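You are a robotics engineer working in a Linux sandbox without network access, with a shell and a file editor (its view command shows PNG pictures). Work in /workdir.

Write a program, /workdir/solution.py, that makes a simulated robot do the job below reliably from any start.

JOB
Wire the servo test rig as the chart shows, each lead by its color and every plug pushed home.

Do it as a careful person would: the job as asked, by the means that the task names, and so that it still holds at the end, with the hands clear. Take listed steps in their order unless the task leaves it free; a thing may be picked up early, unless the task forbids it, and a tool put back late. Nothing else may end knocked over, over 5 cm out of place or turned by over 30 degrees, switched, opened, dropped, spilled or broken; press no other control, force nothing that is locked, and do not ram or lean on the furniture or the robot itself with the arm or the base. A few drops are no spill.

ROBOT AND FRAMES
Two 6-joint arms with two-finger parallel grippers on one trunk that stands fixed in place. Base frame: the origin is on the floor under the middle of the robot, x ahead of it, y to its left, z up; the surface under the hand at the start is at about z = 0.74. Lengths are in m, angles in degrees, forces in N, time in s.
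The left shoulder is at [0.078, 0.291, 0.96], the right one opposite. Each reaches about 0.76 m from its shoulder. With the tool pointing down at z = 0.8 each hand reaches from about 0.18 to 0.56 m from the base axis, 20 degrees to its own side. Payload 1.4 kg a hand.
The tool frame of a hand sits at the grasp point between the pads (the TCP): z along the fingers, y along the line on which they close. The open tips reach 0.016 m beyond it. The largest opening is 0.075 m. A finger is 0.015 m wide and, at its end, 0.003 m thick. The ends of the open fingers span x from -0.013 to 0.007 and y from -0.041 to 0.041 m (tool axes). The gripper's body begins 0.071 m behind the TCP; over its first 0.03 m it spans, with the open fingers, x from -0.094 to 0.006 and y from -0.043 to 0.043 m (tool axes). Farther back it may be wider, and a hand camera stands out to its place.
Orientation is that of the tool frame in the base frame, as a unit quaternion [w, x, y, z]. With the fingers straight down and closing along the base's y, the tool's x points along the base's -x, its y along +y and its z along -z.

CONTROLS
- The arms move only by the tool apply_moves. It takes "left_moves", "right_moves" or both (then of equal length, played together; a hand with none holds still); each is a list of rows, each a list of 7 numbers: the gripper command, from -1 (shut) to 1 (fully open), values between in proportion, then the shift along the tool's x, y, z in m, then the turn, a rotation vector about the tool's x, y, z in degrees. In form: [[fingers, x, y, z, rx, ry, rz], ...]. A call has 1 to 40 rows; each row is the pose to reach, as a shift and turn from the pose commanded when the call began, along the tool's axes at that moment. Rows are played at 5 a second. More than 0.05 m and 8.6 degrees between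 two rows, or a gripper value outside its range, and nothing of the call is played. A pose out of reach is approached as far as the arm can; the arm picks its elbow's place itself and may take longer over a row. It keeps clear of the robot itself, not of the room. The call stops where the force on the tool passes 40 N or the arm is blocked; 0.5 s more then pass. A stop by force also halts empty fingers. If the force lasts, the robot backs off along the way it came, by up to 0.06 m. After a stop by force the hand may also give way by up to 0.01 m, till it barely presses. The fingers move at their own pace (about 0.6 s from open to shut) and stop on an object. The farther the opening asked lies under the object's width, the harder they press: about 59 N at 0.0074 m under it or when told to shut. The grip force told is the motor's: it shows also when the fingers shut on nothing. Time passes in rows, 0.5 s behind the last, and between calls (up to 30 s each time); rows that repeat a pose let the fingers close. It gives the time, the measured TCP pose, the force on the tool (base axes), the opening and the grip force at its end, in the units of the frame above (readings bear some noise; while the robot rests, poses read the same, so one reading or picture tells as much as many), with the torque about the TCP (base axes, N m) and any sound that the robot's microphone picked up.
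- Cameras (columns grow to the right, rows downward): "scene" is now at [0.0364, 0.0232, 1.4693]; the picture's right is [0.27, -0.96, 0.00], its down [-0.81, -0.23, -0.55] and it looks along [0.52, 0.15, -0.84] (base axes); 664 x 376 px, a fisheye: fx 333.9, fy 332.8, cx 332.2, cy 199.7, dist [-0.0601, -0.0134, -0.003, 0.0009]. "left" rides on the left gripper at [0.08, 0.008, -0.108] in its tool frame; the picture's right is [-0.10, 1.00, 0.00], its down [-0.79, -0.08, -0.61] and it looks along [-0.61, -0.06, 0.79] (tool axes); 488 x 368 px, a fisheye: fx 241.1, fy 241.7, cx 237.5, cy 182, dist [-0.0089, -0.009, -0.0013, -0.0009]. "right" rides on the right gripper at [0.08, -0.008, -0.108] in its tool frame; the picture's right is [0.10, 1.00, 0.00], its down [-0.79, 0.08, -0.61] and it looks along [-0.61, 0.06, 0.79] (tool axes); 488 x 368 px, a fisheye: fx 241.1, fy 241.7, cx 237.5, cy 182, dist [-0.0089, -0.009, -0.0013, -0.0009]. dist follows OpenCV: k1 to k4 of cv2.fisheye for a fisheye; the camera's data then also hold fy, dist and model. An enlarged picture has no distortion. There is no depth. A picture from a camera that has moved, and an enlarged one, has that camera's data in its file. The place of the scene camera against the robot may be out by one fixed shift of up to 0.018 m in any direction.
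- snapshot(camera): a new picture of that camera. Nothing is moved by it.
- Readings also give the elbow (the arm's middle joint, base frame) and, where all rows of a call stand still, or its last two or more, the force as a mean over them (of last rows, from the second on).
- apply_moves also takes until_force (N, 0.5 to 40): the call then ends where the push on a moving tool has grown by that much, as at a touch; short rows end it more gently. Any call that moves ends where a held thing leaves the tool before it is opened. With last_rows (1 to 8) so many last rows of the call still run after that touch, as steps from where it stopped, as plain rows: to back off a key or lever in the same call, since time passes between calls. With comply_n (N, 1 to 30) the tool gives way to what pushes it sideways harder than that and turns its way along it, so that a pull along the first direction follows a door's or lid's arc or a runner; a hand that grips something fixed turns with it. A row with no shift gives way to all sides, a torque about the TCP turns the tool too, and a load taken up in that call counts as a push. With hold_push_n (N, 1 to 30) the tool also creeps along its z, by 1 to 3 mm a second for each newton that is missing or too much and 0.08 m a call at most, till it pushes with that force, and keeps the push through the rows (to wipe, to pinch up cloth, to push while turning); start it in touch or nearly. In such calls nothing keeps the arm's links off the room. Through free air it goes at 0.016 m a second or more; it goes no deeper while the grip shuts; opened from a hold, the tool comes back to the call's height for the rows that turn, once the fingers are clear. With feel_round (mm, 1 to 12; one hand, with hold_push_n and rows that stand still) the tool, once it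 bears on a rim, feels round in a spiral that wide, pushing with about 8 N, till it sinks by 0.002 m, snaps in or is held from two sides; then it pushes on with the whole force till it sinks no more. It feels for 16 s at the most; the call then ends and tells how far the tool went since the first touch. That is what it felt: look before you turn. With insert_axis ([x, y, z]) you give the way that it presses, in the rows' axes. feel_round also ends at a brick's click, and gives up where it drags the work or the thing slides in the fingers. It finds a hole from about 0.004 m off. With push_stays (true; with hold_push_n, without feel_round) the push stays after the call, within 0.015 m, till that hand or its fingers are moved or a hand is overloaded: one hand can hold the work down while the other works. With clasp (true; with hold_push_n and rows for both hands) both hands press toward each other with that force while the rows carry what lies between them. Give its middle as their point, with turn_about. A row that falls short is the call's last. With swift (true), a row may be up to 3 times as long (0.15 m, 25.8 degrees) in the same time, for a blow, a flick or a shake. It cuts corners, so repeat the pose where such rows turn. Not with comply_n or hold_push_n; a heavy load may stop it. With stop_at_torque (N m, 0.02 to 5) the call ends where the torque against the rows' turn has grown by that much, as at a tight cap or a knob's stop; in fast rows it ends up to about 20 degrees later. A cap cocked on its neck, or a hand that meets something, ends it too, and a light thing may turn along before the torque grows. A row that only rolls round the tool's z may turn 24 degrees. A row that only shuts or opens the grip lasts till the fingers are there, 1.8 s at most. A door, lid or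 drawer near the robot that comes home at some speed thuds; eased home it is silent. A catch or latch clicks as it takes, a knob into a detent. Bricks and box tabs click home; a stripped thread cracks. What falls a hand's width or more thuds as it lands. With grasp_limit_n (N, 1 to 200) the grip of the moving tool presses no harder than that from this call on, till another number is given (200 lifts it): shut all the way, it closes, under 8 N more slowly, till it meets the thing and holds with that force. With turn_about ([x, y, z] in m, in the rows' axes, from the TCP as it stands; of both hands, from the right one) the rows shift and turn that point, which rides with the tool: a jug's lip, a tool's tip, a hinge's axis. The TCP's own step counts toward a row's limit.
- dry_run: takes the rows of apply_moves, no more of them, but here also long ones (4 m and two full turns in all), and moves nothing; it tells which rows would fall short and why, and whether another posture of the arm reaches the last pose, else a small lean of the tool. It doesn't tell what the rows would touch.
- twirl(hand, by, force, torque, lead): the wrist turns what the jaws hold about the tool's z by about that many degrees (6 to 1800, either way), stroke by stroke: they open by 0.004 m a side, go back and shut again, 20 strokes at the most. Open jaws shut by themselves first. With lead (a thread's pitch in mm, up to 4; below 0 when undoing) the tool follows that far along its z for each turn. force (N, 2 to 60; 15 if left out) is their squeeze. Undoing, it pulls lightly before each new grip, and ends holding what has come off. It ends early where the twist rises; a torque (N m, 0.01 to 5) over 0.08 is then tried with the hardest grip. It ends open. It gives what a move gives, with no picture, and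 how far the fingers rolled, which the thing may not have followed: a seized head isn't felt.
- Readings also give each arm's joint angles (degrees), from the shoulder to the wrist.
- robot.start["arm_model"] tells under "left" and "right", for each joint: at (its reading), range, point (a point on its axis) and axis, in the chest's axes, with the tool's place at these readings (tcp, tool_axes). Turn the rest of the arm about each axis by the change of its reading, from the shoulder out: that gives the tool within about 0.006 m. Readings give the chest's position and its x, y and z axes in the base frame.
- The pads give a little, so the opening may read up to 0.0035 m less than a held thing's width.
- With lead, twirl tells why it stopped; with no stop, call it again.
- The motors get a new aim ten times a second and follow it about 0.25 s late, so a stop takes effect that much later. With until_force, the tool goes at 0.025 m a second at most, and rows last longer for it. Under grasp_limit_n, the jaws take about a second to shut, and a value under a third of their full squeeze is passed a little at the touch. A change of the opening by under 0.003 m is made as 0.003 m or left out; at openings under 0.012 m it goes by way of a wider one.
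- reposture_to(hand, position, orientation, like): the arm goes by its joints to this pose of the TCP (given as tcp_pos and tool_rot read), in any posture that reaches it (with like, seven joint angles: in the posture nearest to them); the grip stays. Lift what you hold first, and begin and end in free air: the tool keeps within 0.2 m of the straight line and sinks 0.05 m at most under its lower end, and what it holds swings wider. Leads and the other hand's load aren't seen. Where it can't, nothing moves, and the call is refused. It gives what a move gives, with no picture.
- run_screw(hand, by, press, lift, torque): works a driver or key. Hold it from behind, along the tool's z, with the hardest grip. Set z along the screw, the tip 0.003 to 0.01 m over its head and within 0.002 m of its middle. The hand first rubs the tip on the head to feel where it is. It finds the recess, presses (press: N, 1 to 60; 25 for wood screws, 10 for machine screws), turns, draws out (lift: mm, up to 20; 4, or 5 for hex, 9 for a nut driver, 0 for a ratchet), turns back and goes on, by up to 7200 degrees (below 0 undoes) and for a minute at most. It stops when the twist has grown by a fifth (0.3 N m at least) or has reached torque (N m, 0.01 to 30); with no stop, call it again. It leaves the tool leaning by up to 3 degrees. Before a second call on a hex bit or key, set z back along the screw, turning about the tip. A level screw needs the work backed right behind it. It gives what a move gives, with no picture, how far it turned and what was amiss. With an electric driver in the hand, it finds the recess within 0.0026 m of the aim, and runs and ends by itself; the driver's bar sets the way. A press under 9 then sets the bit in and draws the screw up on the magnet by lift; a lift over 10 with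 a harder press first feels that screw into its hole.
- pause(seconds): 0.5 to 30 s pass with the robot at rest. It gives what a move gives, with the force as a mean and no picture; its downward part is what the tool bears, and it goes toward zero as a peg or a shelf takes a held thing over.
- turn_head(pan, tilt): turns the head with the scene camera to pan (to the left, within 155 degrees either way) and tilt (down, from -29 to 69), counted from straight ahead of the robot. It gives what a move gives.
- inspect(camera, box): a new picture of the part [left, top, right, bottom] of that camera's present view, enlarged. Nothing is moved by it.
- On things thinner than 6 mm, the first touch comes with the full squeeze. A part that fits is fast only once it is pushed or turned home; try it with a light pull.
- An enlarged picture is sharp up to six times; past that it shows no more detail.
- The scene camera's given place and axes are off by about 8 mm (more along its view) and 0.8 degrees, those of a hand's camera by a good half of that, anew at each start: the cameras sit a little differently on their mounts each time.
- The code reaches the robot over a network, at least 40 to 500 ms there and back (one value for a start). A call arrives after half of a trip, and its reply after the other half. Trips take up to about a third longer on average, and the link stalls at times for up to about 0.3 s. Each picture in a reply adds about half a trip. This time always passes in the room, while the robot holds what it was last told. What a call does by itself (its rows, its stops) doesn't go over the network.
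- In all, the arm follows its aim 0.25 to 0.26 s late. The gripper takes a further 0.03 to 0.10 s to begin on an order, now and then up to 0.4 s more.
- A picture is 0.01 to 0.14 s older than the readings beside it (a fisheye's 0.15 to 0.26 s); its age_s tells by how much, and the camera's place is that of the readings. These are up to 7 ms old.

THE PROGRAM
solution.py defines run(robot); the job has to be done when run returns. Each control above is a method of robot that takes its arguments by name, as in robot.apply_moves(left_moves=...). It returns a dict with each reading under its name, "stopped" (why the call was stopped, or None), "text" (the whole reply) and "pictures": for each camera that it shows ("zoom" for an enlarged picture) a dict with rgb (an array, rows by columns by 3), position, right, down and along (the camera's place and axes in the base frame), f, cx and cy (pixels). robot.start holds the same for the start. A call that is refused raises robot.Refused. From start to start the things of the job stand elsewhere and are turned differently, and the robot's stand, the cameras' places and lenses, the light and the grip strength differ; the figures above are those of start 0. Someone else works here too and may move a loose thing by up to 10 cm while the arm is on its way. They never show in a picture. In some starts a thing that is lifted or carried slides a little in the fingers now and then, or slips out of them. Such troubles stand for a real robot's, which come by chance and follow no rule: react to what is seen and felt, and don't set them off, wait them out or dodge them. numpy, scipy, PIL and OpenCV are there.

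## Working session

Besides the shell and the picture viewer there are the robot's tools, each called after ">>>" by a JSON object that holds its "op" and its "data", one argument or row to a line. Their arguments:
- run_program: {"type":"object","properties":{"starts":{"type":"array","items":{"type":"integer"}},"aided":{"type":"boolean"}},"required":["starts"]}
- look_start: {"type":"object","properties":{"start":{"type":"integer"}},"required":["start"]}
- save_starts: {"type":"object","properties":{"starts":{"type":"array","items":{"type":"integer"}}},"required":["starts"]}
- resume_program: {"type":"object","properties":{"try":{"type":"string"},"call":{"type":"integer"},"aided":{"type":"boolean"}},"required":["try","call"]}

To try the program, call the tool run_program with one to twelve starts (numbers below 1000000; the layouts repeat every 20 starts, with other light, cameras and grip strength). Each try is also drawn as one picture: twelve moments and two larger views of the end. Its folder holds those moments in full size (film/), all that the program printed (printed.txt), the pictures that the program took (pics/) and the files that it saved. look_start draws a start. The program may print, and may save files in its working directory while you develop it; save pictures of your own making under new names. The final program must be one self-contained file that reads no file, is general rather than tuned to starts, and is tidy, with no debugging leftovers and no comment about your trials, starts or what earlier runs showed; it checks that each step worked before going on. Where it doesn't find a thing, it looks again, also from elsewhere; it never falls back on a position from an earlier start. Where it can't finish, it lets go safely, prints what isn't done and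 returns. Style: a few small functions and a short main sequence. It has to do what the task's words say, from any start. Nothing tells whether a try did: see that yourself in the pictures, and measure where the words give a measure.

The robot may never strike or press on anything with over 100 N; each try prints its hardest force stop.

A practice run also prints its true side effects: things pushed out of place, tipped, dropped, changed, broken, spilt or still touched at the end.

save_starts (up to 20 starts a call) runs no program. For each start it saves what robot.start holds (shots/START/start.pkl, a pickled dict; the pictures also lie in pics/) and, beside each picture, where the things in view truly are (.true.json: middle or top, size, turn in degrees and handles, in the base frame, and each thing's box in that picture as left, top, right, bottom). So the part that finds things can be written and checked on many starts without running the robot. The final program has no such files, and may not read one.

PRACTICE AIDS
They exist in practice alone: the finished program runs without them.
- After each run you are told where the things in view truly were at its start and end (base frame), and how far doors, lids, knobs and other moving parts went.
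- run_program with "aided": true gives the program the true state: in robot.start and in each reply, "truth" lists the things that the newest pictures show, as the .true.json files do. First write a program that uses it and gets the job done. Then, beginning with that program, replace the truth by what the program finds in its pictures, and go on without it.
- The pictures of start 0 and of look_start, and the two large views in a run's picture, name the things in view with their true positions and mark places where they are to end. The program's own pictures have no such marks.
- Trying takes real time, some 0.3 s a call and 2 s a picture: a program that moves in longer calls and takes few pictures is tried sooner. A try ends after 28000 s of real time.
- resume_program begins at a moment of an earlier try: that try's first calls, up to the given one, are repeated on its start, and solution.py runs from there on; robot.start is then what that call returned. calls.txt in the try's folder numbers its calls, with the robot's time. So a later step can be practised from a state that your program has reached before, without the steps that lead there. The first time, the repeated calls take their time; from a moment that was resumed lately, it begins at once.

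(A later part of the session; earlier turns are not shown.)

```bash
cd /workdir && wc -l src/*.py && cat src/a_base.py src/b_arm.py
```

```text
   103 src/a_base.py
   183 src/b_arm.py
   146 src/c_view.py
   102 src/d_cal.py
   186 src/e_plug.py
   139 src/f_site.py
   350 src/g_hand.py
   321 src/h_plan.py
    48 src/x_carry.py
    31 src/x_data.py
    12 src/x_dry.py
   125 src/x_exp.py
    23 src/x_fric.py
    46 src/x_hang.py
    44 src/x_key.py
    18 src/x_land.py
    68 src/x_push.py
    52 src/x_res.py
   103 src/x_scan.py
    66 src/x_setup.py
    46 src/z_dev.py
  2212 total
"""Wire the servo test rig: six leads, each into its two sockets as the chart shows."""
from collections import Counter, namedtuple
from contextlib import contextmanager, suppress
from functools import cache, partial
from itertools import product, takewhile

import cv2
import numpy as np
from numpy.linalg import inv, norm
from scipy.ndimage import distance_transform_edt, gaussian_filter1d, maximum_filter
from scipy.optimize import least_squares
from scipy.spatial.transform import Rotation

# The rig's frame: origin in the middle of the row of sockets, x into the devices, y left, z up.
TABLE_Z, TABLE_EDGE = 0.74, -0.29
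SOCKET_Z = 0.776
DEVICE_TOP = 0.07
SOCKET_Y = 0.3425 - np.cumsum([0, 71, 48, 81, 85, 50, 50, 71, 48, 62, 48, 71]) / 1000
BARREL, FLAT, BLOCK = (0.0035, 0.0035), (0.00695, 0.00315), (0.00685, 0.0048)
HOLES = [BARREL] * 3 + [FLAT, BARREL, FLAT] + [BLOCK] * 6      # half width, half height
PLATE = (0.012, 0.010)
POWER_OUT, STOP_IN, STOP_OUT, FORCE_DATA, MOTOR_POWER, MOTOR_SENSOR, MOTOR_BUS, \
    SHOULDER_IN, SHOULDER_OUT, ELBOW_IN, ELBOW_OUT, WRIST_IN = range(12)
CHART = {"red": (POWER_OUT, STOP_IN), "orange": (STOP_OUT, MOTOR_POWER),
         "white": (FORCE_DATA, MOTOR_SENSOR), "blue": (MOTOR_BUS, SHOULDER_IN),
         "green": (SHOULDER_OUT, ELBOW_IN), "yellow": (ELBOW_OUT, WRIST_IN)}
COLOUR_OF = {socket: colour for colour, sockets in CHART.items() for socket in sockets}

# A plug's frame: origin in the middle of its body, x towards its pin, z up.
BODY_LENGTH, BODY_HEIGHT, SLEEVE_LENGTH = 0.030, 0.014, 0.011
ROUNDING, SLEEVE_RADII = 0.0026, (0.0043, 0.0028)
BODY_WIDTH = dict(red=0.014, orange=0.014, white=0.017, blue=0.017, green=0.017, yellow=0.017)
PIN_LENGTH = dict(red=0.009, orange=0.009, white=0.008, blue=0.012, green=0.012, yellow=0.012)

LYING_Z = TABLE_Z + BODY_HEIGHT / 2
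# A finger's sections in the tool's frame: z, x of its front, thickness.
FINGER = [(0.016, -0.0038, 0.003), (0.003, -0.0153, 0.0053), (-0.009, -0.023, 0.0075), (-0.07, -0.07, 0.036)]
FINGER_BACK = 0.007
FULL_OPENING = 0.075


class Setback(Exception):
    """A step did not work; it may be tried again."""
    weight = 1


class DeadEnd(Setback):
    """A step cannot work while things lie as they do."""
    weight = 3


# ---------------------------------------------------------------- poses

def pose(rot, pos):
    out = np.eye(4)
    out[:3, :3], out[:3, 3] = rot, pos
    return out


def step(x=0.0, y=0.0, z=0.0, rx=0.0, ry=0.0, rz=0.0):
    """The pose of a shift and a rotation vector."""
    return pose(cv2.Rodrigues(np.array([rx, ry, rz], float))[0], (x, y, z))


def as_step(t):
    return np.r_[t[:3, 3], Rotation.from_matrix(t[:3, :3]).as_rotvec()]


def transform(t, points):
    return np.asarray(points) @ t[:3, :3].T + t[:3, 3]


def apart(a, b):
    return norm(a[:3, 3] - b[:3, 3])


def heading(t):
    return np.arctan2(t[1, 0], t[0, 0])


def leaning(degrees):
    """The tool pointing down, leant forward."""
    return step(ry=np.pi - np.radians(degrees))


def grid(a, b):
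    return np.meshgrid(a, b, indexing="ij")


def lattice(frame, reach, pitch):
    """Shifts on a grid that reaches so far along the frame's axes."""
    ranges = [np.arange(-r, r + pitch / 2, pitch) for r in reach]
    return np.stack(np.meshgrid(*ranges), -1).reshape(-1, 3) @ frame[:3, :3].T


def minimised(misses, x, scale):
    """The values near x with the least squared misses."""
    return x + scale * least_squares(lambda v: misses(x + scale * v), 0 * x, max_nfev=20).x


def softened(misses):
    """Large misses count little."""
    return np.sign(misses) * np.sqrt(np.log1p(misses ** 2))


# ---------------------------------------------------------------- arms

class Arm:
    """One arm. Poses are true ones: the readings are corrected by the joints' learnt zero errors."""
    JOINTS, ELBOW, WRIST = [0, 1, 3, 4, 5, 6], 2, 3
    FRICTION = np.radians([0.45, 1.2, 1.0, 1.3, 0.8, 0.8])     # how far each joint trails its aim
    STIFFNESS = np.array([80, 80, 80, 10, 10, 10])            # N m / rad
    MARGINS = np.radians([[4, 4], [4, 4], [20, 6], [6, 4], [10, 10], [4, 4]])
    PARKED = np.radians([-80, 0, 95, 55, 90, 0])

    def __init__(self, robot, side):
        self.robot, self.side = robot, side
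        model, chest = robot.start["arm_model"][side], np.array(robot.start["chest position"])
        self.q0 = np.radians(model["at"])[self.JOINTS]
        self.limits = np.radians(model["range"])[self.JOINTS] + self.MARGINS * (1, -1)
        self.pivots = np.array(model["point"])[self.JOINTS] + chest
        self.axes = np.array([a / norm(a) for a in np.array(model["axis"])[self.JOINTS]])
        self.tool0 = pose(Rotation.from_matrix(np.transpose(model["tool_axes"])).as_matrix(),
                          model["tcp"] + chest)
        self.zero_error, self.extra_lead = np.zeros(6), np.zeros((2, 6))
        self.opening, self.hold, self.table, self.heard = FULL_OPENING, None, None, set()
        self.read(robot.start)
        self.q_aim = self.q
        self.mount = inv(self.tool) @ camera_pose(robot.start["pictures"][side])

    def forward(self, q):
        """The tool's pose and Jacobian at these joint angles."""
        t, pivots, axes = np.eye(4), [], []
        for pivot, axis, angle in zip(self.pivots, self.axes, q - self.q0):
            pivots.append(transform(t, pivot))
            axes.append(t[:3, :3] @ axis)
            rot = cv2.Rodrigues(axis * angle)[0]
            t = t @ pose(rot, pivot - rot @ pivot)
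        t = t @ self.tool0
        return t, np.c_[np.cross(axes, t[:3, 3] - pivots), axes].T

    def inverse(self, goal, q):
        """The joint angles near q that give this pose, or None."""
        for _ in range(25):
            t, jac = self.forward(q)
            error = np.r_[goal[:3, 3] - t[:3, 3], as_step(goal @ inv(t))[3:]]
            if norm(error) < 2e-5:
                return q
            change = np.linalg.solve(jac.T @ jac + 1e-5 * np.eye(6), jac.T @ error)
            q = q + change * min(1, 0.4 / abs(change).max())
        return None

    def bearing(self, place):
        """The direction of a place as seen from the shoulder."""
        x, y = place[:2, 3] - self.pivots[0, :2]
        return np.arctan2(y, x)

    def solve(self, goal):
        """The motor angles for a true pose, or None if it is out of reach."""
        q = self.inverse(goal, np.r_[self.bearing(goal) * self.axes[0, 2], np.radians([35, 105, 25, 90, 0])])
        if q is None:
            return None
        q = q - self.zero_error
        x, y, z = transform(self.forward(q)[0], (0, 0, -0.19))          # the wrist keeps off the trunk
        cramped = x < 0.225 and abs(y) < 0.5 and (z < 1.0 or q[self.ELBOW] > 2.5)
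        return None if cramped or np.any((q < self.limits[:, 0]) | (q > self.limits[:, 1])) else q

    def reaches(self, *goals):
        return all(self.solve(goal) is not None for goal in goals)

    def joints_for(self, goal):
        q = self.solve(goal)
        if q is None:
            raise Setback("out of reach")
        return q

    def read(self, reply):
        w, *xyz = reply[self.side + "_tool_rot"]
        measured = pose(Rotation.from_quat([*xyz, w]).as_matrix(), reply[self.side + "_tcp_pos"])
        coarse = np.radians(reply[self.side + "_joint angles"])[self.JOINTS]
        fine = self.inverse(measured, coarse)
        self.q = coarse if fine is None else fine
        self.width = reply[self.side + "_grip_width"]
        self.heard |= {sound for line in reply["text"].splitlines() for sound in ("snap", "pop")
                       if line.startswith("heard") and sound in line}
        self.reply = reply  # DEV

    def call(self, control, **arguments):
        try:
            reply = control(**arguments)
        except self.robot.Refused as refusal:
            raise Setback(str(refusal))
        self.read(reply)
        return reply

    @property
    def tool(self):
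        return self.forward(self.q + self.zero_error)[0]

    def between(self, a, b):
        """Motor angles from a on to b, no farther apart than two rows may be."""
        change = as_step(inv(self.forward(a)[0]) @ self.forward(b)[0])
        if norm(change[:3]) < 0.045 and norm(change[3:]) < 0.125 and abs(b - a).max() < 0.2:
            return [b]
        return self.between(a, (a + b) / 2) + self.between((a + b) / 2, b)

    def play(self, path):
        """Send motor angles as rows."""
        fingers = 2 * self.opening / FULL_OPENING - 1
        path = [q for a, b in zip([self.q_aim, *path], path) for q in self.between(a, b)]
        while path:
            back = inv(self.forward(self.q_aim)[0])
            steps = takewhile(lambda s: norm(s[3:]) < 1.8, (as_step(back @ self.forward(q)[0]) for q in path[:40]))
            rows = [[fingers, *s[:3].tolist(), *np.degrees(s[3:]).tolist()] for s in steps]
            reply = self.call(self.robot.apply_moves, **{self.side + "_moves": rows})
            self.q_aim, path = self.q if reply["stopped"] else path[len(rows) - 1], path[len(rows):]
            dev_move(self)  # DEV
            if reply["stopped"]:
                raise Setback(reply["stopped"])
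            if "out of reach" in reply["text"]:
                self.posture(self.q)
                raise Setback("out of reach")

    def route(self, goals, stride):
        """Motor angles through these poses, in straight lines where the arm can."""
        path, last = [], self.forward(self.q_aim + self.zero_error)[0]
        for goal in goals:
            shift, turn = goal[:3, 3] - last[:3, 3], as_step(inv(last) @ goal)[3:]
            count = int(max(norm(shift) / stride, norm(turn) / 0.11)) + 1
            path += [self.solve(step(*shift * share) @ last @ step(0, 0, 0, *turn * share))
                     for share in np.arange(1, count + 1) / count]
            last = goal
        return [q for q in path[:-1] if q is not None] + [self.joints_for(last)]

    def move(self, *goals, stride=0.035):
        path = [self.q] + self.route(goals, stride)
        self.play(path[1:] + [path[-1] + 0.7 * self.FRICTION * np.tanh((path[-1] - path[-2]) / 0.005)])

    def glide(self, *goals, stride=0.025):
        """A move smoothed over the six rows that a hanging lead takes for a swing, so that it hangs still."""
        path = self.route(goals, stride)
        path = [self.q_aim] * 5 + path + path[-1:] * 5
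        self.play([np.mean(path[row:row + 6], axis=0) for row in range(len(path) - 5)])

    def approach(self, want, back):
        """Come to these motor angles from want + back, each joint one way and led by its friction."""
        way, leads = np.where(back > 0, -1, 1), (np.int32(back > 0), np.arange(6))
        start = want - way * (np.maximum(abs(back), self.FRICTION) + self.FRICTION)
        end = want + way * self.FRICTION + self.extra_lead[leads]
        self.play([(self.q_aim + start) / 2, start, start,
                   *(start + (end - start) * share for share in (0.35, 0.6, 0.75, 0.87, 0.95, 1))])
        dev_approach(self, want, way, back)  # DEV
        self.extra_lead[leads] += 0.4 * np.clip(want - self.q, -0.015, 0.015)
        self.extra_lead = np.clip(self.extra_lead, -0.025, 0.025)

    def posture(self, q):
        """Go to these motor angles, whatever the arm was last told."""
        goal = self.forward(q)[0]
        reply = self.call(self.robot.reposture_to, hand=self.side, position=goal[:3, 3].tolist(),
                          orientation=np.roll(Rotation.from_matrix(goal[:3, :3]).as_quat(), 1).tolist(),
                          like=np.insert(np.degrees(q), 2, 0).tolist())
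        self.q_aim = self.q if reply["stopped"] else q
        dev_move(self)  # DEV

    def park(self):
        """Swing out of the scene camera's way; tells whether the arm got there."""
        try:
            self.posture(self.PARKED)
        except Setback:
            with suppress(Setback):
                self.play([np.r_[self.q[0], self.PARKED[1:]], self.PARKED])
        return abs(self.q - self.PARKED).max() < 0.2

    def grip(self, opening):
        """Let the joints go slack where they stand, and set the fingers."""
        self.opening = opening
        self.play([self.q] * 3)

    def look(self, point, half_angle):
        """A picture from the hand's camera, once the arm is at rest."""
        self.call(self.robot.pause, seconds=0.5)
        camera = self.tool @ self.mount
        view = View(zoom(self.robot, self.side, camera, point, half_angle), camera, self.table)
        view.q, view.tool, view.width = self.q, self.tool, self.width
        dev_view(self, view)  # DEV
        return view
```

```bash
cd /workdir && cat src/f_site.py src/g_hand.py
```

```text
# ---------------------------------------------------------------- the workplace

Plug = namedtuple("Plug", "colour pose score")
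HAND_POINTS = [(x, y * side, z) for side in (1, -1) for x, y, z in (
    (-0.004, 0.02, 0.016), (-0.04, 0.03, -0.025), (-0.094, 0.043, -0.071), (0.006, 0.06, -0.071), (0.1, 0.03, -0.1))]


class Site:
    """The arms, the rig, and what the latest survey showed of the table."""
    MAP_X, MAP_Y = grid(np.arange(-0.31, -0.02, 0.002), np.arange(-0.62, 0.62, 0.002))
    MAP = np.dstack([MAP_X, MAP_Y, 0 * MAP_X + LYING_Z - SOCKET_Z])

    def __init__(self, robot):
        self.robot, self.arms = robot, [Arm(robot, "left"), Arm(robot, "right")]
        self.seated, self.wired, self.loose = set(), set(), []
        self.setbacks, self.resets, self.failures, self.begun = Counter(), Counter(), [], None
        for arm in self.arms:
            arm.park()
        for pan, tilt, least in ((8, 60, 95), (20, 56, 90), (-4, 56, 85), (8, 60, 60)):
            robot.turn_head(pan=pan, tilt=tilt)
            picture = robot.inspect(camera="scene", box=[140, 50, 520, 320])["pictures"]["zoom"]
            view = View(picture, camera_pose(picture), None)
            dev_view(None, view)  # DEV
            seen, count = locate_rig(view)
            if count >= least:
                break
        else:
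            raise Setback("the rig does not show")
        self.table = table_colour([view], seen)
        self.rig = calibrate(self.arms, step(*seen[:2, 3], SOCKET_Z, rz=heading(seen)))
        self.camera = self.rig @ inv(seen) @ view.camera
        DEV['rig'] = self.rig  # DEV

    @property
    def undone(self):
        """The sockets whose plugs were not both heard to snap home and seen there."""
        return sorted(set(COLOUR_OF) - (self.wired & self.seated))

    def forget(self, colour):
        """A lead has been laid out anew, so what failed with it before tells nothing now."""
        self.failures = [plug for plug in self.failures if plug.colour != colour]

    def local(self, place):
        """x and y in the rig's frame."""
        return (inv(self.rig) @ place)[:2, 3]

    def home(self, socket):
        """The pose of a plug that is home in this socket."""
        return self.rig @ step(-BODY_LENGTH / 2, SOCKET_Y[socket])

    def clears(self, tool):
        """Whether the hand keeps off the devices at this pose."""
        x, _, z = transform(inv(self.rig) @ tool, HAND_POINTS).T
        return np.all((x < -0.004) | (z > DEVICE_TOP))

    @contextmanager
    def using(self, arm):
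        """Whatever comes of the work, the arm ends empty and parked."""
        try:
            yield
        finally:
            let_go(self, arm)

    def scene_views(self):
        middles = transform(self.rig, [(-0.15, y, -0.03) for y in (0.4, 0, -0.4)])
        return [View(zoom(self.robot, "scene", self.camera, middle, 17), self.camera, self.table) for middle in middles]

    def hand_views(self):
        views = []
        for arm, side in zip(self.arms, (1, -1)):
            for y in (0.58, 0.35, 0.12):
                goal = step(0.38, side * y, 0.9) @ leaning(20)
                with suppress(Setback):
                    arm.move(goal)
                views.append(arm.look(goal[:3, 3] - (0, 0, 0.16), 40))
            arm.park()
        return views

    def survey(self, views):
        """Find the plugs that sit in their sockets and the loose ones."""
        self.seated, self.loose, self.distance = set(), [], {}
        for view in views:  # DEV
            if not hasattr(view, 'n'): dev_view(None, view)  # DEV
        for colour, sockets in CHART.items():
            images = [(view, layers(view, colour)) for view in views]
            claims = [(plug.score, plug) for plug in self.find_lead(images, colour)]
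            claims += [(self.seat(images, socket), socket) for socket in sockets]
            dev_print('  ', colour, 'seats', DEV.pop('seats'), [(round(p.score, 2), *(self.local(p.pose) * 1000).round().astype(int).tolist(), round(np.degrees(heading(p.pose)))) for _, p in claims[:-2]])  # DEV
            for score, claim in sorted(claims, key=lambda claim: -claim[0])[:2]:        # a lead has two ends
                if isinstance(claim, Plug):
                    self.loose.append(claim)
                elif score > 0.5:
                    self.seated.add(claim)
        for arm in self.arms:
            arm.heard.clear()

    def seat(self, images, socket):
        """How sure it is that a plug sits in this socket. If one was heard to pop out, see whether it was this."""
        shifts = lattice(self.rig, (0.008, 0.004, 0), 0.001) - 0.006 * self.rig[:3, 0]
        place, score = max((match_plug(view, image, COLOUR_OF[socket], [self.home(socket)], shifts, 0.0018)
                            for view, image in images), key=lambda match: match[1])
        DEV.setdefault('seats', []).append((round(float(score), 2), round(self.local(place)[0] * 1000 + 15)))  # DEV
        stands_out = score < 0.45 or self.local(place)[0] < -BODY_LENGTH / 2 - 0.0035
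        if stands_out and any("pop" in arm.heard for arm in self.arms):
            self.wired.discard(socket)
        return score + (0.4 if socket in self.wired and score > 0.45 else -0.1)

    def find_lead(self, images, colour):
        """Note how far every place on the table is from this lead; gives its plugs there, the clearest first."""
        found, plugs, lead = [], [], np.zeros(self.MAP_X.shape, bool)
        for view, image in images:
            top = np.nan_to_num(view.sample(image, self.rig, self.MAP)[..., 0])
            lead |= cv2.blur(top, (2, 2)) > 0.55
            blob = cv2.GaussianBlur(top, (0, 0), 2.5)
            peaks = np.argwhere((blob == maximum_filter(blob, 7)) & (blob > 0.5))
            for row, col in sorted(peaks, key=lambda peak: -blob[tuple(peak)])[:5]:
                found.append(self.plug_at(view, image, colour, self.MAP[row, col]))
        self.distance[colour] = distance_transform_edt(~lead) * 0.002
        for plug in sorted(found, key=lambda plug: -plug.score):
            new = all(apart(plug.pose, other.pose) > 0.015 for other in plugs)
            if new and plug.score > 0.6 and self.local(plug.pose)[0] > TABLE_EDGE:
                plugs.append(plug)
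        return plugs

    def plug_at(self, view, image, colour, point):
        guesses = [self.rig @ step(*point, rz=turn) for turn in np.radians(np.arange(0, 360, 15))]
        guess, _ = match_plug(view, image, colour, guesses, lattice(self.rig, (0.009, 0.009, 0), 0.003), 0.003)
        guesses = [guess @ step(rz=turn + flip) for turn in np.radians(np.arange(-12, 13, 4)) for flip in (0, np.pi)]
        guess, score = match_plug(view, image, colour, guesses, lattice(self.rig, (0.005, 0.005, 0), 0.001), 0.0018)
        return Plug(colour, guess, float(score))

    def room(self, place, colours):
        """How far a plug here would lie from the leads of these colours."""
        x, y, _ = transform(inv(self.rig) @ place, [(along, 0, 0) for along in (-0.012, 0, 0.012)]).T
        cell = [np.clip(np.int32((value - axis[0]) / 0.002), 0, len(axis) - 1)
                for value, axis in ((x, self.MAP_X[:, 0]), (y, self.MAP_Y[0]))]
        return min(self.distance[colour][tuple(cell)].min() for colour in colours)


# ---------------------------------------------------------------- handling plugs

def holding(lean, x):
    """The tool in a plug's frame, leaning so far, with its fingertips at x along the plug."""
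    low = np.max(np.array([FINGER_BACK, FINGER[0][1]]) * np.sin(np.radians(lean)))
    return step(x, 0, low - 0.0033) @ leaning(lean) @ step(z=-FINGER[0][0])


HOLD = holding(32, -0.0055)             # for plugging in: the slanting fingers clear the devices
HOLDS = [HOLD] + [step(rz=turn) @ holding(lean, 0) for turn, lean in (
    (0, 8), (np.pi, 32), (np.pi, 8), (0, -18), (np.pi, -18))]
PAD_GIVE = 0.0011
HANG = 0.41                             # the height from which a lead hangs clear of the table


def unrolled(plug):
    return step(*plug[:3, 3], rz=heading(plug)) @ step(ry=-np.arcsin(plug[2, 0]))


def look_at(arm, plug, hold):
    """Hover over a plug with the fingers half open; gives the plug's pose."""
    arm.opening = BODY_WIDTH[plug.colour] + 0.018
    above = step(z=0.05) @ plug.pose @ hold
    leans = (0.35, 0.17) if hold[2, 2] > -0.9 else ()
    hover = next((above @ step(ry=lean) for lean in leans if arm.reaches(above @ step(ry=lean))), above)
    arm.move(step(z=0.1) @ hover, hover)
    return find_plug(arm.look(plug.pose[:3, 3], 24), plug.colour, plug.pose)


def take(arm, colour, place, hold):
    """Bring the fingers round a plug and shut them; gives the tool's pose in its frame."""
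    def miss():
        return as_step(inv(unrolled(place)) @ arm.tool @ inv(hold))

    arm.move(step(z=0.025) @ unrolled(place) @ hold)
    height = place[2, 3]
    for count in range(12):
        goal = step(z=0 if count else 0.007) @ unrolled(place) @ hold
        want = arm.joints_for(goal)
        with suppress(Setback):
            arm.approach(want, arm.joints_for(step(z=0.015) @ goal) - want)
        room = np.array([0.002, 0.003, 0.0016, 0.1, 0.1, 0.1]) * (1 + count / 15)
        if count % 4 == 0 or np.all(abs(miss()) < room):
            place = refind_plug(arm.look(place[:3, 3], 16), colour, place, height)
            dev_print('   pick miss', count, miss() * U)  # DEV
            if np.all(abs(miss()) < room):
                arm.grip(0)
                return step(*miss() * (1, 0, 1, 0, 1, 0)) @ hold        # the pads centre the plug
    raise Setback(f"the fingers do not get round the {colour} plug")


def pick(arm, plug, hold):
    """Take hold of a loose plug."""
    hold = take(arm, plug.colour, look_at(arm, plug, hold), hold)
    dev_print('   width', arm.width); dev_truth(arm, plug.colour, arm.tool @ inv(hold))  # DEV
    if abs(arm.width + PAD_GIVE - BODY_WIDTH[plug.colour]) > 0.0012:
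        on_side = abs(arm.width + PAD_GIVE - BODY_HEIGHT) < 0.0008
        raise (DeadEnd if on_side else Setback)(f"the {plug.colour} plug does not sit right in the fingers")
    arm.hold = hold


def pinch(arm, cable, hold):
    """Take hold of a cable, with the fingertips set lightly on the table."""
    arm.opening = 0.03
    goal = step(z=TABLE_Z - LYING_Z) @ cable.pose @ hold
    arm.move(step(z=0.15) @ goal @ step(ry=-0.2), step(z=0.03) @ goal)
    want = arm.joints_for(goal)
    arm.approach(want, arm.joints_for(step(z=0.015) @ goal) - want)
    arm.grip(0)
    dev_print('   pinched', arm.width, (arm.tool - goal)[:3, 3] * 1000)  # DEV
    if not 0.0015 < arm.width < 0.005:
        raise Setback(f"the {cable.colour} cable is not in the fingers")
    arm.hold = hold


def aloft(site, arm, x, y, height, turn=None):
    """The tool so high over this point of the rig's frame, tipped up as the wrist needs it there.
    It points away from the shoulder, or as near to the given turn as the arm can."""
    place = site.rig @ step(np.clip(x, -0.16, -0.075), y)
    easy = arm.bearing(place)
    poses = [step(*place[:2, 3], TABLE_Z + height, rz=angle) @ leaning(20 + 125 * height)
             for angle in np.linspace(easy if turn is None else turn, easy, 7)]
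    return next(filter(arm.reaches, poses), poses[-1])


def carry(site, arm, goal):
    """Take the tool to a pose near by, just over the cables; the lead's other end stays where it is."""
    here, there = (np.minimum(site.local(place), (-0.11, np.inf)) for place in (arm.tool, goal))
    arm.move(step(z=0.03) @ arm.tool, aloft(site, arm, *0.8 * here + 0.2 * there, 0.11),
             aloft(site, arm, *there, 0.11), step(z=0.03) @ goal, goal, stride=0.025)


def hoist(site, arm, foot):
    """Lift a lead till it hangs free, over the place where its other end lies."""
    x, y = site.local(foot)
    arm.glide(step(z=0.06) @ arm.tool, aloft(site, arm, x + 0.025, y, HANG, 0), stride=0.02)
    if arm.width < 0.0015:
        raise Setback("the lead has slipped out")


def landing(site, arm, spot, aside):
    """The way down to a spot for a hanging lead, whose other end is to touch down so far to the spot's left.
    Drawn a little back and aside, that end falls over the way that the cable is bent, and lies flat."""
    y = site.local(spot)[1]
    return [aloft(site, arm, x, y + share * aside, height, heading(spot)) for x, share, height in (
        (-0.08, 1, HANG), (-0.08, 1, 0.37), (-0.115, 0.6, 0.32), (-0.125, 0.3, 0.2), (-0.105, 0, 0.08))]


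def land(site, arm, spot, aside):
    above, *down = landing(site, arm, spot, aside)
    arm.glide(above)
    dev_hang(site, arm, spot, aside, above)  # DEV
    arm.glide(*down, stride=0.015)


def lay_down(site, arm):
    """Lower the held plug onto the table, clear of the devices; nearer to the shoulder if the arm needs that."""
    plug = arm.tool @ inv(arm.hold)
    x, y, z = plug[:3, 3] + site.rig[:3, 0] * min(-0.07 - site.local(plug)[0], 0)
    easier = np.array([0.38 - x, arm.pivots[0, 1] / 2 - y, -heading(arm.tool @ inv(HOLD))])
    for dx, dy, turn in np.outer((0, 0.15, 0.4, 1), easier):
        above, near, down = (step(x + dx, y + dy, height, rz=heading(plug) + turn) @ arm.hold
                             for height in (z, LYING_Z + 0.008, LYING_Z - 0.002))
        with suppress(Setback):
            if arm.reaches(down):
                arm.move(above, near, stride=0.02)
                arm.move(down, stride=0.004)
        if (arm.tool @ inv(arm.hold))[2, 3] < LYING_Z + 0.015 or arm.width < 0.0015:
            return


def let_go(site, arm):
    """Lay down what the hand holds, draw the fingers out along themselves, and park the arm."""
    if arm.hold is not None and arm.width > 0.0015:
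        lay_down(site, arm)
        dev_print('   laid', (arm.tool @ inv(arm.hold))[:3, 3] * 1000)  # DEV
    arm.hold = None
    with suppress(Setback):
        arm.grip(min(arm.width + 0.012, FULL_OPENING))
    with suppress(Setback):
        arm.move(step(z=0.005) @ arm.tool @ step(z=-0.03), stride=0.015)
    for _ in range(3):
        x, y = site.local(arm.tool)
        nearer = np.linspace(y, site.local(step(*arm.pivots[0]))[1], 6)
        ups = [step(z=0.11) @ arm.tool @ step(ry=-0.2)] + [aloft(site, arm, min(x, -0.11), y, 0.17) for y in nearer]
        with suppress(Setback):
            arm.move(next(filter(arm.reaches, ups), ups[-1]))
        if arm.park():
            return


def over_table(site, arm, socket):
    """Two poses in front of a socket where the camera sees a held plug against the table."""
    places = [(site.home(socket) @ step(-back, 0, 0.04), lean) for back, lean in ((0.125, 10), (0.1, 4))]
    return [step(*place[:3, 3], rz=arm.bearing(place) / 2) @ leaning(lean) for place, lean in places]


class Insertion:
    """A held plug on its way into a socket."""
    SWING = np.radians(1.5)          # the last millimetres are a swing of the wrist alone

    def __init__(self, site, arm, socket):
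        self.site, self.arm, self.socket, self.rig = site, arm, socket, site.rig
        self.colour = COLOUR_OF[socket]
        self.pin = PIN_LENGTH[self.colour]

    @property
    def mouth(self):
        return self.rig @ step(y=SOCKET_Y[self.socket])

    @property
    def tip(self):
        """The pin's tip in the tool's frame."""
        return inv(self.arm.hold) @ step(x=BODY_LENGTH / 2 + self.pin)

    @property
    def depth(self):
        return self.offset(self.arm.q)[0]

    def tool_at(self, offset):
        """The tool's pose that puts the pin's tip at this offset from the socket's mouth."""
        return self.mouth @ step(*offset) @ inv(self.tip)

    def offset(self, q):
        """The pin's tip from the socket's mouth at these motor angles."""
        return (inv(self.mouth) @ self.arm.forward(q + self.arm.zero_error)[0] @ self.tip)[:3, 3]

    def check_hold(self):
        """See how the plug sits in the fingers, against two backgrounds."""
        arm, views = self.arm, []
        for goal in over_table(self.site, arm, self.socket):
            arm.move(goal)
            views.append(arm.look(transform(arm.tool @ inv(arm.hold), (0, 0, 0)), 15))
        if arm.width < 0.01:
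            raise Setback(f"the {self.colour} plug has slipped out")
        arm.hold = find_hold(views, self.colour, arm.hold)
        dev_print('   hold', as_step(arm.hold @ inv(HOLD)) * U, arm.width); dev_truth(arm, self.colour, arm.tool @ inv(arm.hold))  # DEV
        if np.any(abs(as_step(arm.hold @ inv(HOLD))) > (0.007, 0.003, 0.005, 0.1, 0.17, 0.1)):
            raise Setback(f"the {self.colour} plug has slid in the fingers")

    def hidden(self, view):
        """The part of the picture that fingers and plugs cover."""
        box = lattice(np.eye(4), (1, 1, 1), 2)
        body, pin = box * (0.017, 0.009, 0.0075), box * (0.001, 0.006, 0.004)
        held = np.r_[transform(inv(self.arm.hold), body), transform(self.tip, pin)]
        seated = [box * (0.016, 0.008, 0.0065) + (-0.016, SOCKET_Y[socket], 0) for socket in self.site.seated]
        hand = cv2.dilate(view.outline(view.tool, finger_solids(view.width) + [held]), np.ones((7, 7)))
        return hand | view.outline(self.rig, seated)

    def look(self):
        """Find the socket anew."""
        view = self.arm.look(transform(self.arm.tool @ self.tip, (-0.01, 0, 0)), 23)
        hidden = self.hidden(view)
        rig, count = fit_rig(view, self.rig, (0.002, 0.004), (0.003, 0.002, 0.001, 0.001), hidden)
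        better = sight_rig(view, self.rig, 0.005, hidden, max(count, 4) + 4)
        if better is not None: dev_print('   BETTER', as_step(inv(rig @ step(y=SOCKET_Y[self.socket])) @ better @ step(y=SOCKET_Y[self.socket])) * U)  # DEV
        self.rig = better if better is not None else rig if count >= 4 else self.rig
        dev_print('   tip', self.offset(self.arm.q) * 1000); dev_rig(view, self.rig, self.colour, self.arm.tool @ inv(self.arm.hold), self.socket)  # DEV

    def face(self):
        """Go in front of the socket and find the rig on the way."""
        for back, up in ((0.06, 0.015), (0.03, 0.003)):
            self.arm.move(self.tool_at((-back, 0, up)))
            view = self.arm.look(self.arm.tool[:3, 3], 36)
            seen = sight_rig(view, self.rig, 0.01 if self.rig is self.site.rig else 0.005, self.hidden(view), 7)
            self.rig = self.rig if seen is None else seen
            dev_rig(view, self.rig, self.colour, self.arm.tool @ inv(self.arm.hold), self.socket)  # DEV
        if self.rig is self.site.rig:
            raise Setback("the sockets do not show")

    def touch(self):
        """The motor angles at which the wrist's swing brings the pin to the plate."""
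        swing = self.SWING * np.eye(6)[Arm.WRIST]
        near, far = self.offset(self.arm.q - swing)[0], self.depth
        return self.arm.q + swing * far / (near - far)

    def stand_off(self, aim, swing):
        """Stand so that a swing of this size would bring the pin to a point of the plate."""
        want = self.arm.joints_for(self.tool_at((0, *aim)))
        back = self.arm.joints_for(self.tool_at((-0.02, *aim))) - want
        want[Arm.WRIST] += swing
        back[Arm.WRIST] = self.SWING
        self.arm.approach(want, back)
        dev_print('   line', np.degrees(want - self.arm.q), 'hit', self.offset(self.touch())[1:] * 1000)  # DEV

    def swing(self, beyond):
        """Swing the pin to the plate, and aim so many radians farther; gives the point that it meets."""
        arm, touch = self.arm, self.touch()
        point, end = self.offset(touch), arm.q_aim + touch - arm.q - beyond * np.eye(6)[Arm.WRIST]
        arm.play(list(np.linspace(arm.q_aim, end, 4)[1:]))
        dev_print('   swung to', point * 1000)  # DEV
        return point

    def feel_plate(self):
        """Touch the plate above the hole. That tells the pin's distance from the camera, which no picture does."""
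        self.stand_off((0, 0.008), 2 * self.SWING)
        self.swing(1.7 * self.SWING)
        self.look()
        dev_print('   FELT', self.arm.side, self.colour, self.offset(self.arm.q) * 1000)  # DEV
        ray = (self.tip - self.arm.mount)[:3, 3]
        ray *= self.depth / (inv(self.mouth) @ self.arm.tool)[0, :3].dot(ray)
        if norm(ray) > 0.009:
            raise Setback(f"the {self.colour} plug does not meet the plate")
        self.arm.hold = self.arm.hold @ step(*ray)

    def line_up(self, aim):
        """Stand so that the swing will meet this point of the plate."""
        def good():
            return np.all(abs(self.offset(self.touch())[1:] - aim) < np.array([0.0006, 0.0008]) * (1 + count / 10))

        for count in range(15):
            self.stand_off(aim, self.SWING)
            if good():
                self.look()
                if good():
                    return
        raise Setback(f"the {self.colour} plug does not line up")

    def pressing(self, offset, force):
        """Motor aims with which the soft joints press the pin straight in."""
        q = self.arm.joints_for(self.tool_at(offset))
        tool, jac = self.arm.forward(q + self.arm.zero_error)
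        push, lever = force * self.rig[:3, 0], transform(self.mouth, offset) - tool[:3, 3]
        way = np.sign(self.arm.joints_for(self.tool_at(np.add(offset, (0.002, 0, 0)))) - q)
        return q + jac.T @ np.r_[push, np.cross(lever, push)] / Arm.STIFFNESS + 0.7 * way * Arm.FRICTION

    def press(self, start, most):
        """Press the pin on from there, harder and harder, and ease off; tells whether the plug snapped home."""
        arm, (x, y, z) = self.arm, np.minimum(start, self.pin)
        ramp = [(np.interp(force, (2, most), (x, self.pin + 0.002)), force) for force in np.arange(2, most + 1, 2)]
        ramp += [ramp[-1], (self.pin, 0.6 * most), (self.pin, 0.3 * most), (self.pin, 2)]
        arm.heard.discard("snap")
        with suppress(Setback):
            arm.play([self.pressing((x, y, z), force) for x, force in ramp])
        dev_print('   pressed', most, self.offset(arm.q) * 1000, arm.heard); dev_truth(arm, self.colour, arm.tool @ inv(arm.hold))  # DEV
        self.look()
        dev_print('   RESULT', arm.side, self.colour, self.socket, most, 'snap' in arm.heard, 'aim', start[1:] * 1000, 'end', (self.offset(arm.q) - (self.pin, 0, 0)) * 1000)  # DEV
        return "snap" in arm.heard

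    def press_home(self, start):
        """Press; where the pin sticks in the hole, it tells how the plug is tilted: set that right and press again."""
        if self.press(start, 26):
            return True
        for _ in range(2):
            depth, _, rise = self.offset(self.arm.q)
            if not 0.003 < depth < self.pin + 0.003 or abs(rise) > 0.005:
                break
            self.arm.hold = nodding(-np.clip(rise / 0.035, -0.08, 0.08)) @ self.arm.hold
            if self.press(self.offset(self.arm.q), 30):
                return True
        return False

    def draw_back(self):
        """Pull the pin straight off the plate, or out of the socket."""
        x, y, z = self.offset(self.arm.q)
        pulls = [(0.004, 4), (0.01, 8)] + [(0.01, 14), (0.015, 14)] * int(x > 0.003) + [(0.02, 8)]
        self.arm.play([self.pressing((x - back, y, z), -force) for back, force in pulls])
        self.arm.move(self.tool_at((-0.05, y, z + 0.01)))


def plug_in(site, arm, socket):
    """Put the plug that is held in front of a socket into it, till it snaps home."""
    job = Insertion(site, arm, socket)
    site.wired.discard(socket)
    for aim in ((0, 0.0003), (0, 0.0003), (0, 0.0018), (0, -0.0012)):
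        job.check_hold()
        job.face()
        job.feel_plate()
        job.line_up(aim)
        if job.press_home(job.swing(0.3 * job.SWING)):
            site.wired.add(socket)
            arm.hold = None
            return
        job.draw_back()
    raise Setback(f"the {job.colour} plug does not go in")


def pull_out(site, arm, socket):
    """Take hold of a plug that sits in its socket, and draw it out."""
    job = Insertion(site, arm, socket)
    place = look_at(arm, Plug(job.colour, site.home(socket) @ step(x=-0.002), 1), HOLD)
    if np.any(abs(as_step(inv(site.home(socket)) @ place)) > (0.018, 0.007, 0.01, 0.3, 0.3, 0.2)):
        raise Setback(f"the {job.colour} plug is not in its socket")
    arm.hold = take(arm, job.colour, place, step(x=-0.001) @ HOLD)
    job.look()
    site.wired.discard(socket)
    job.draw_back()
    arm.heard.discard("pop")
```

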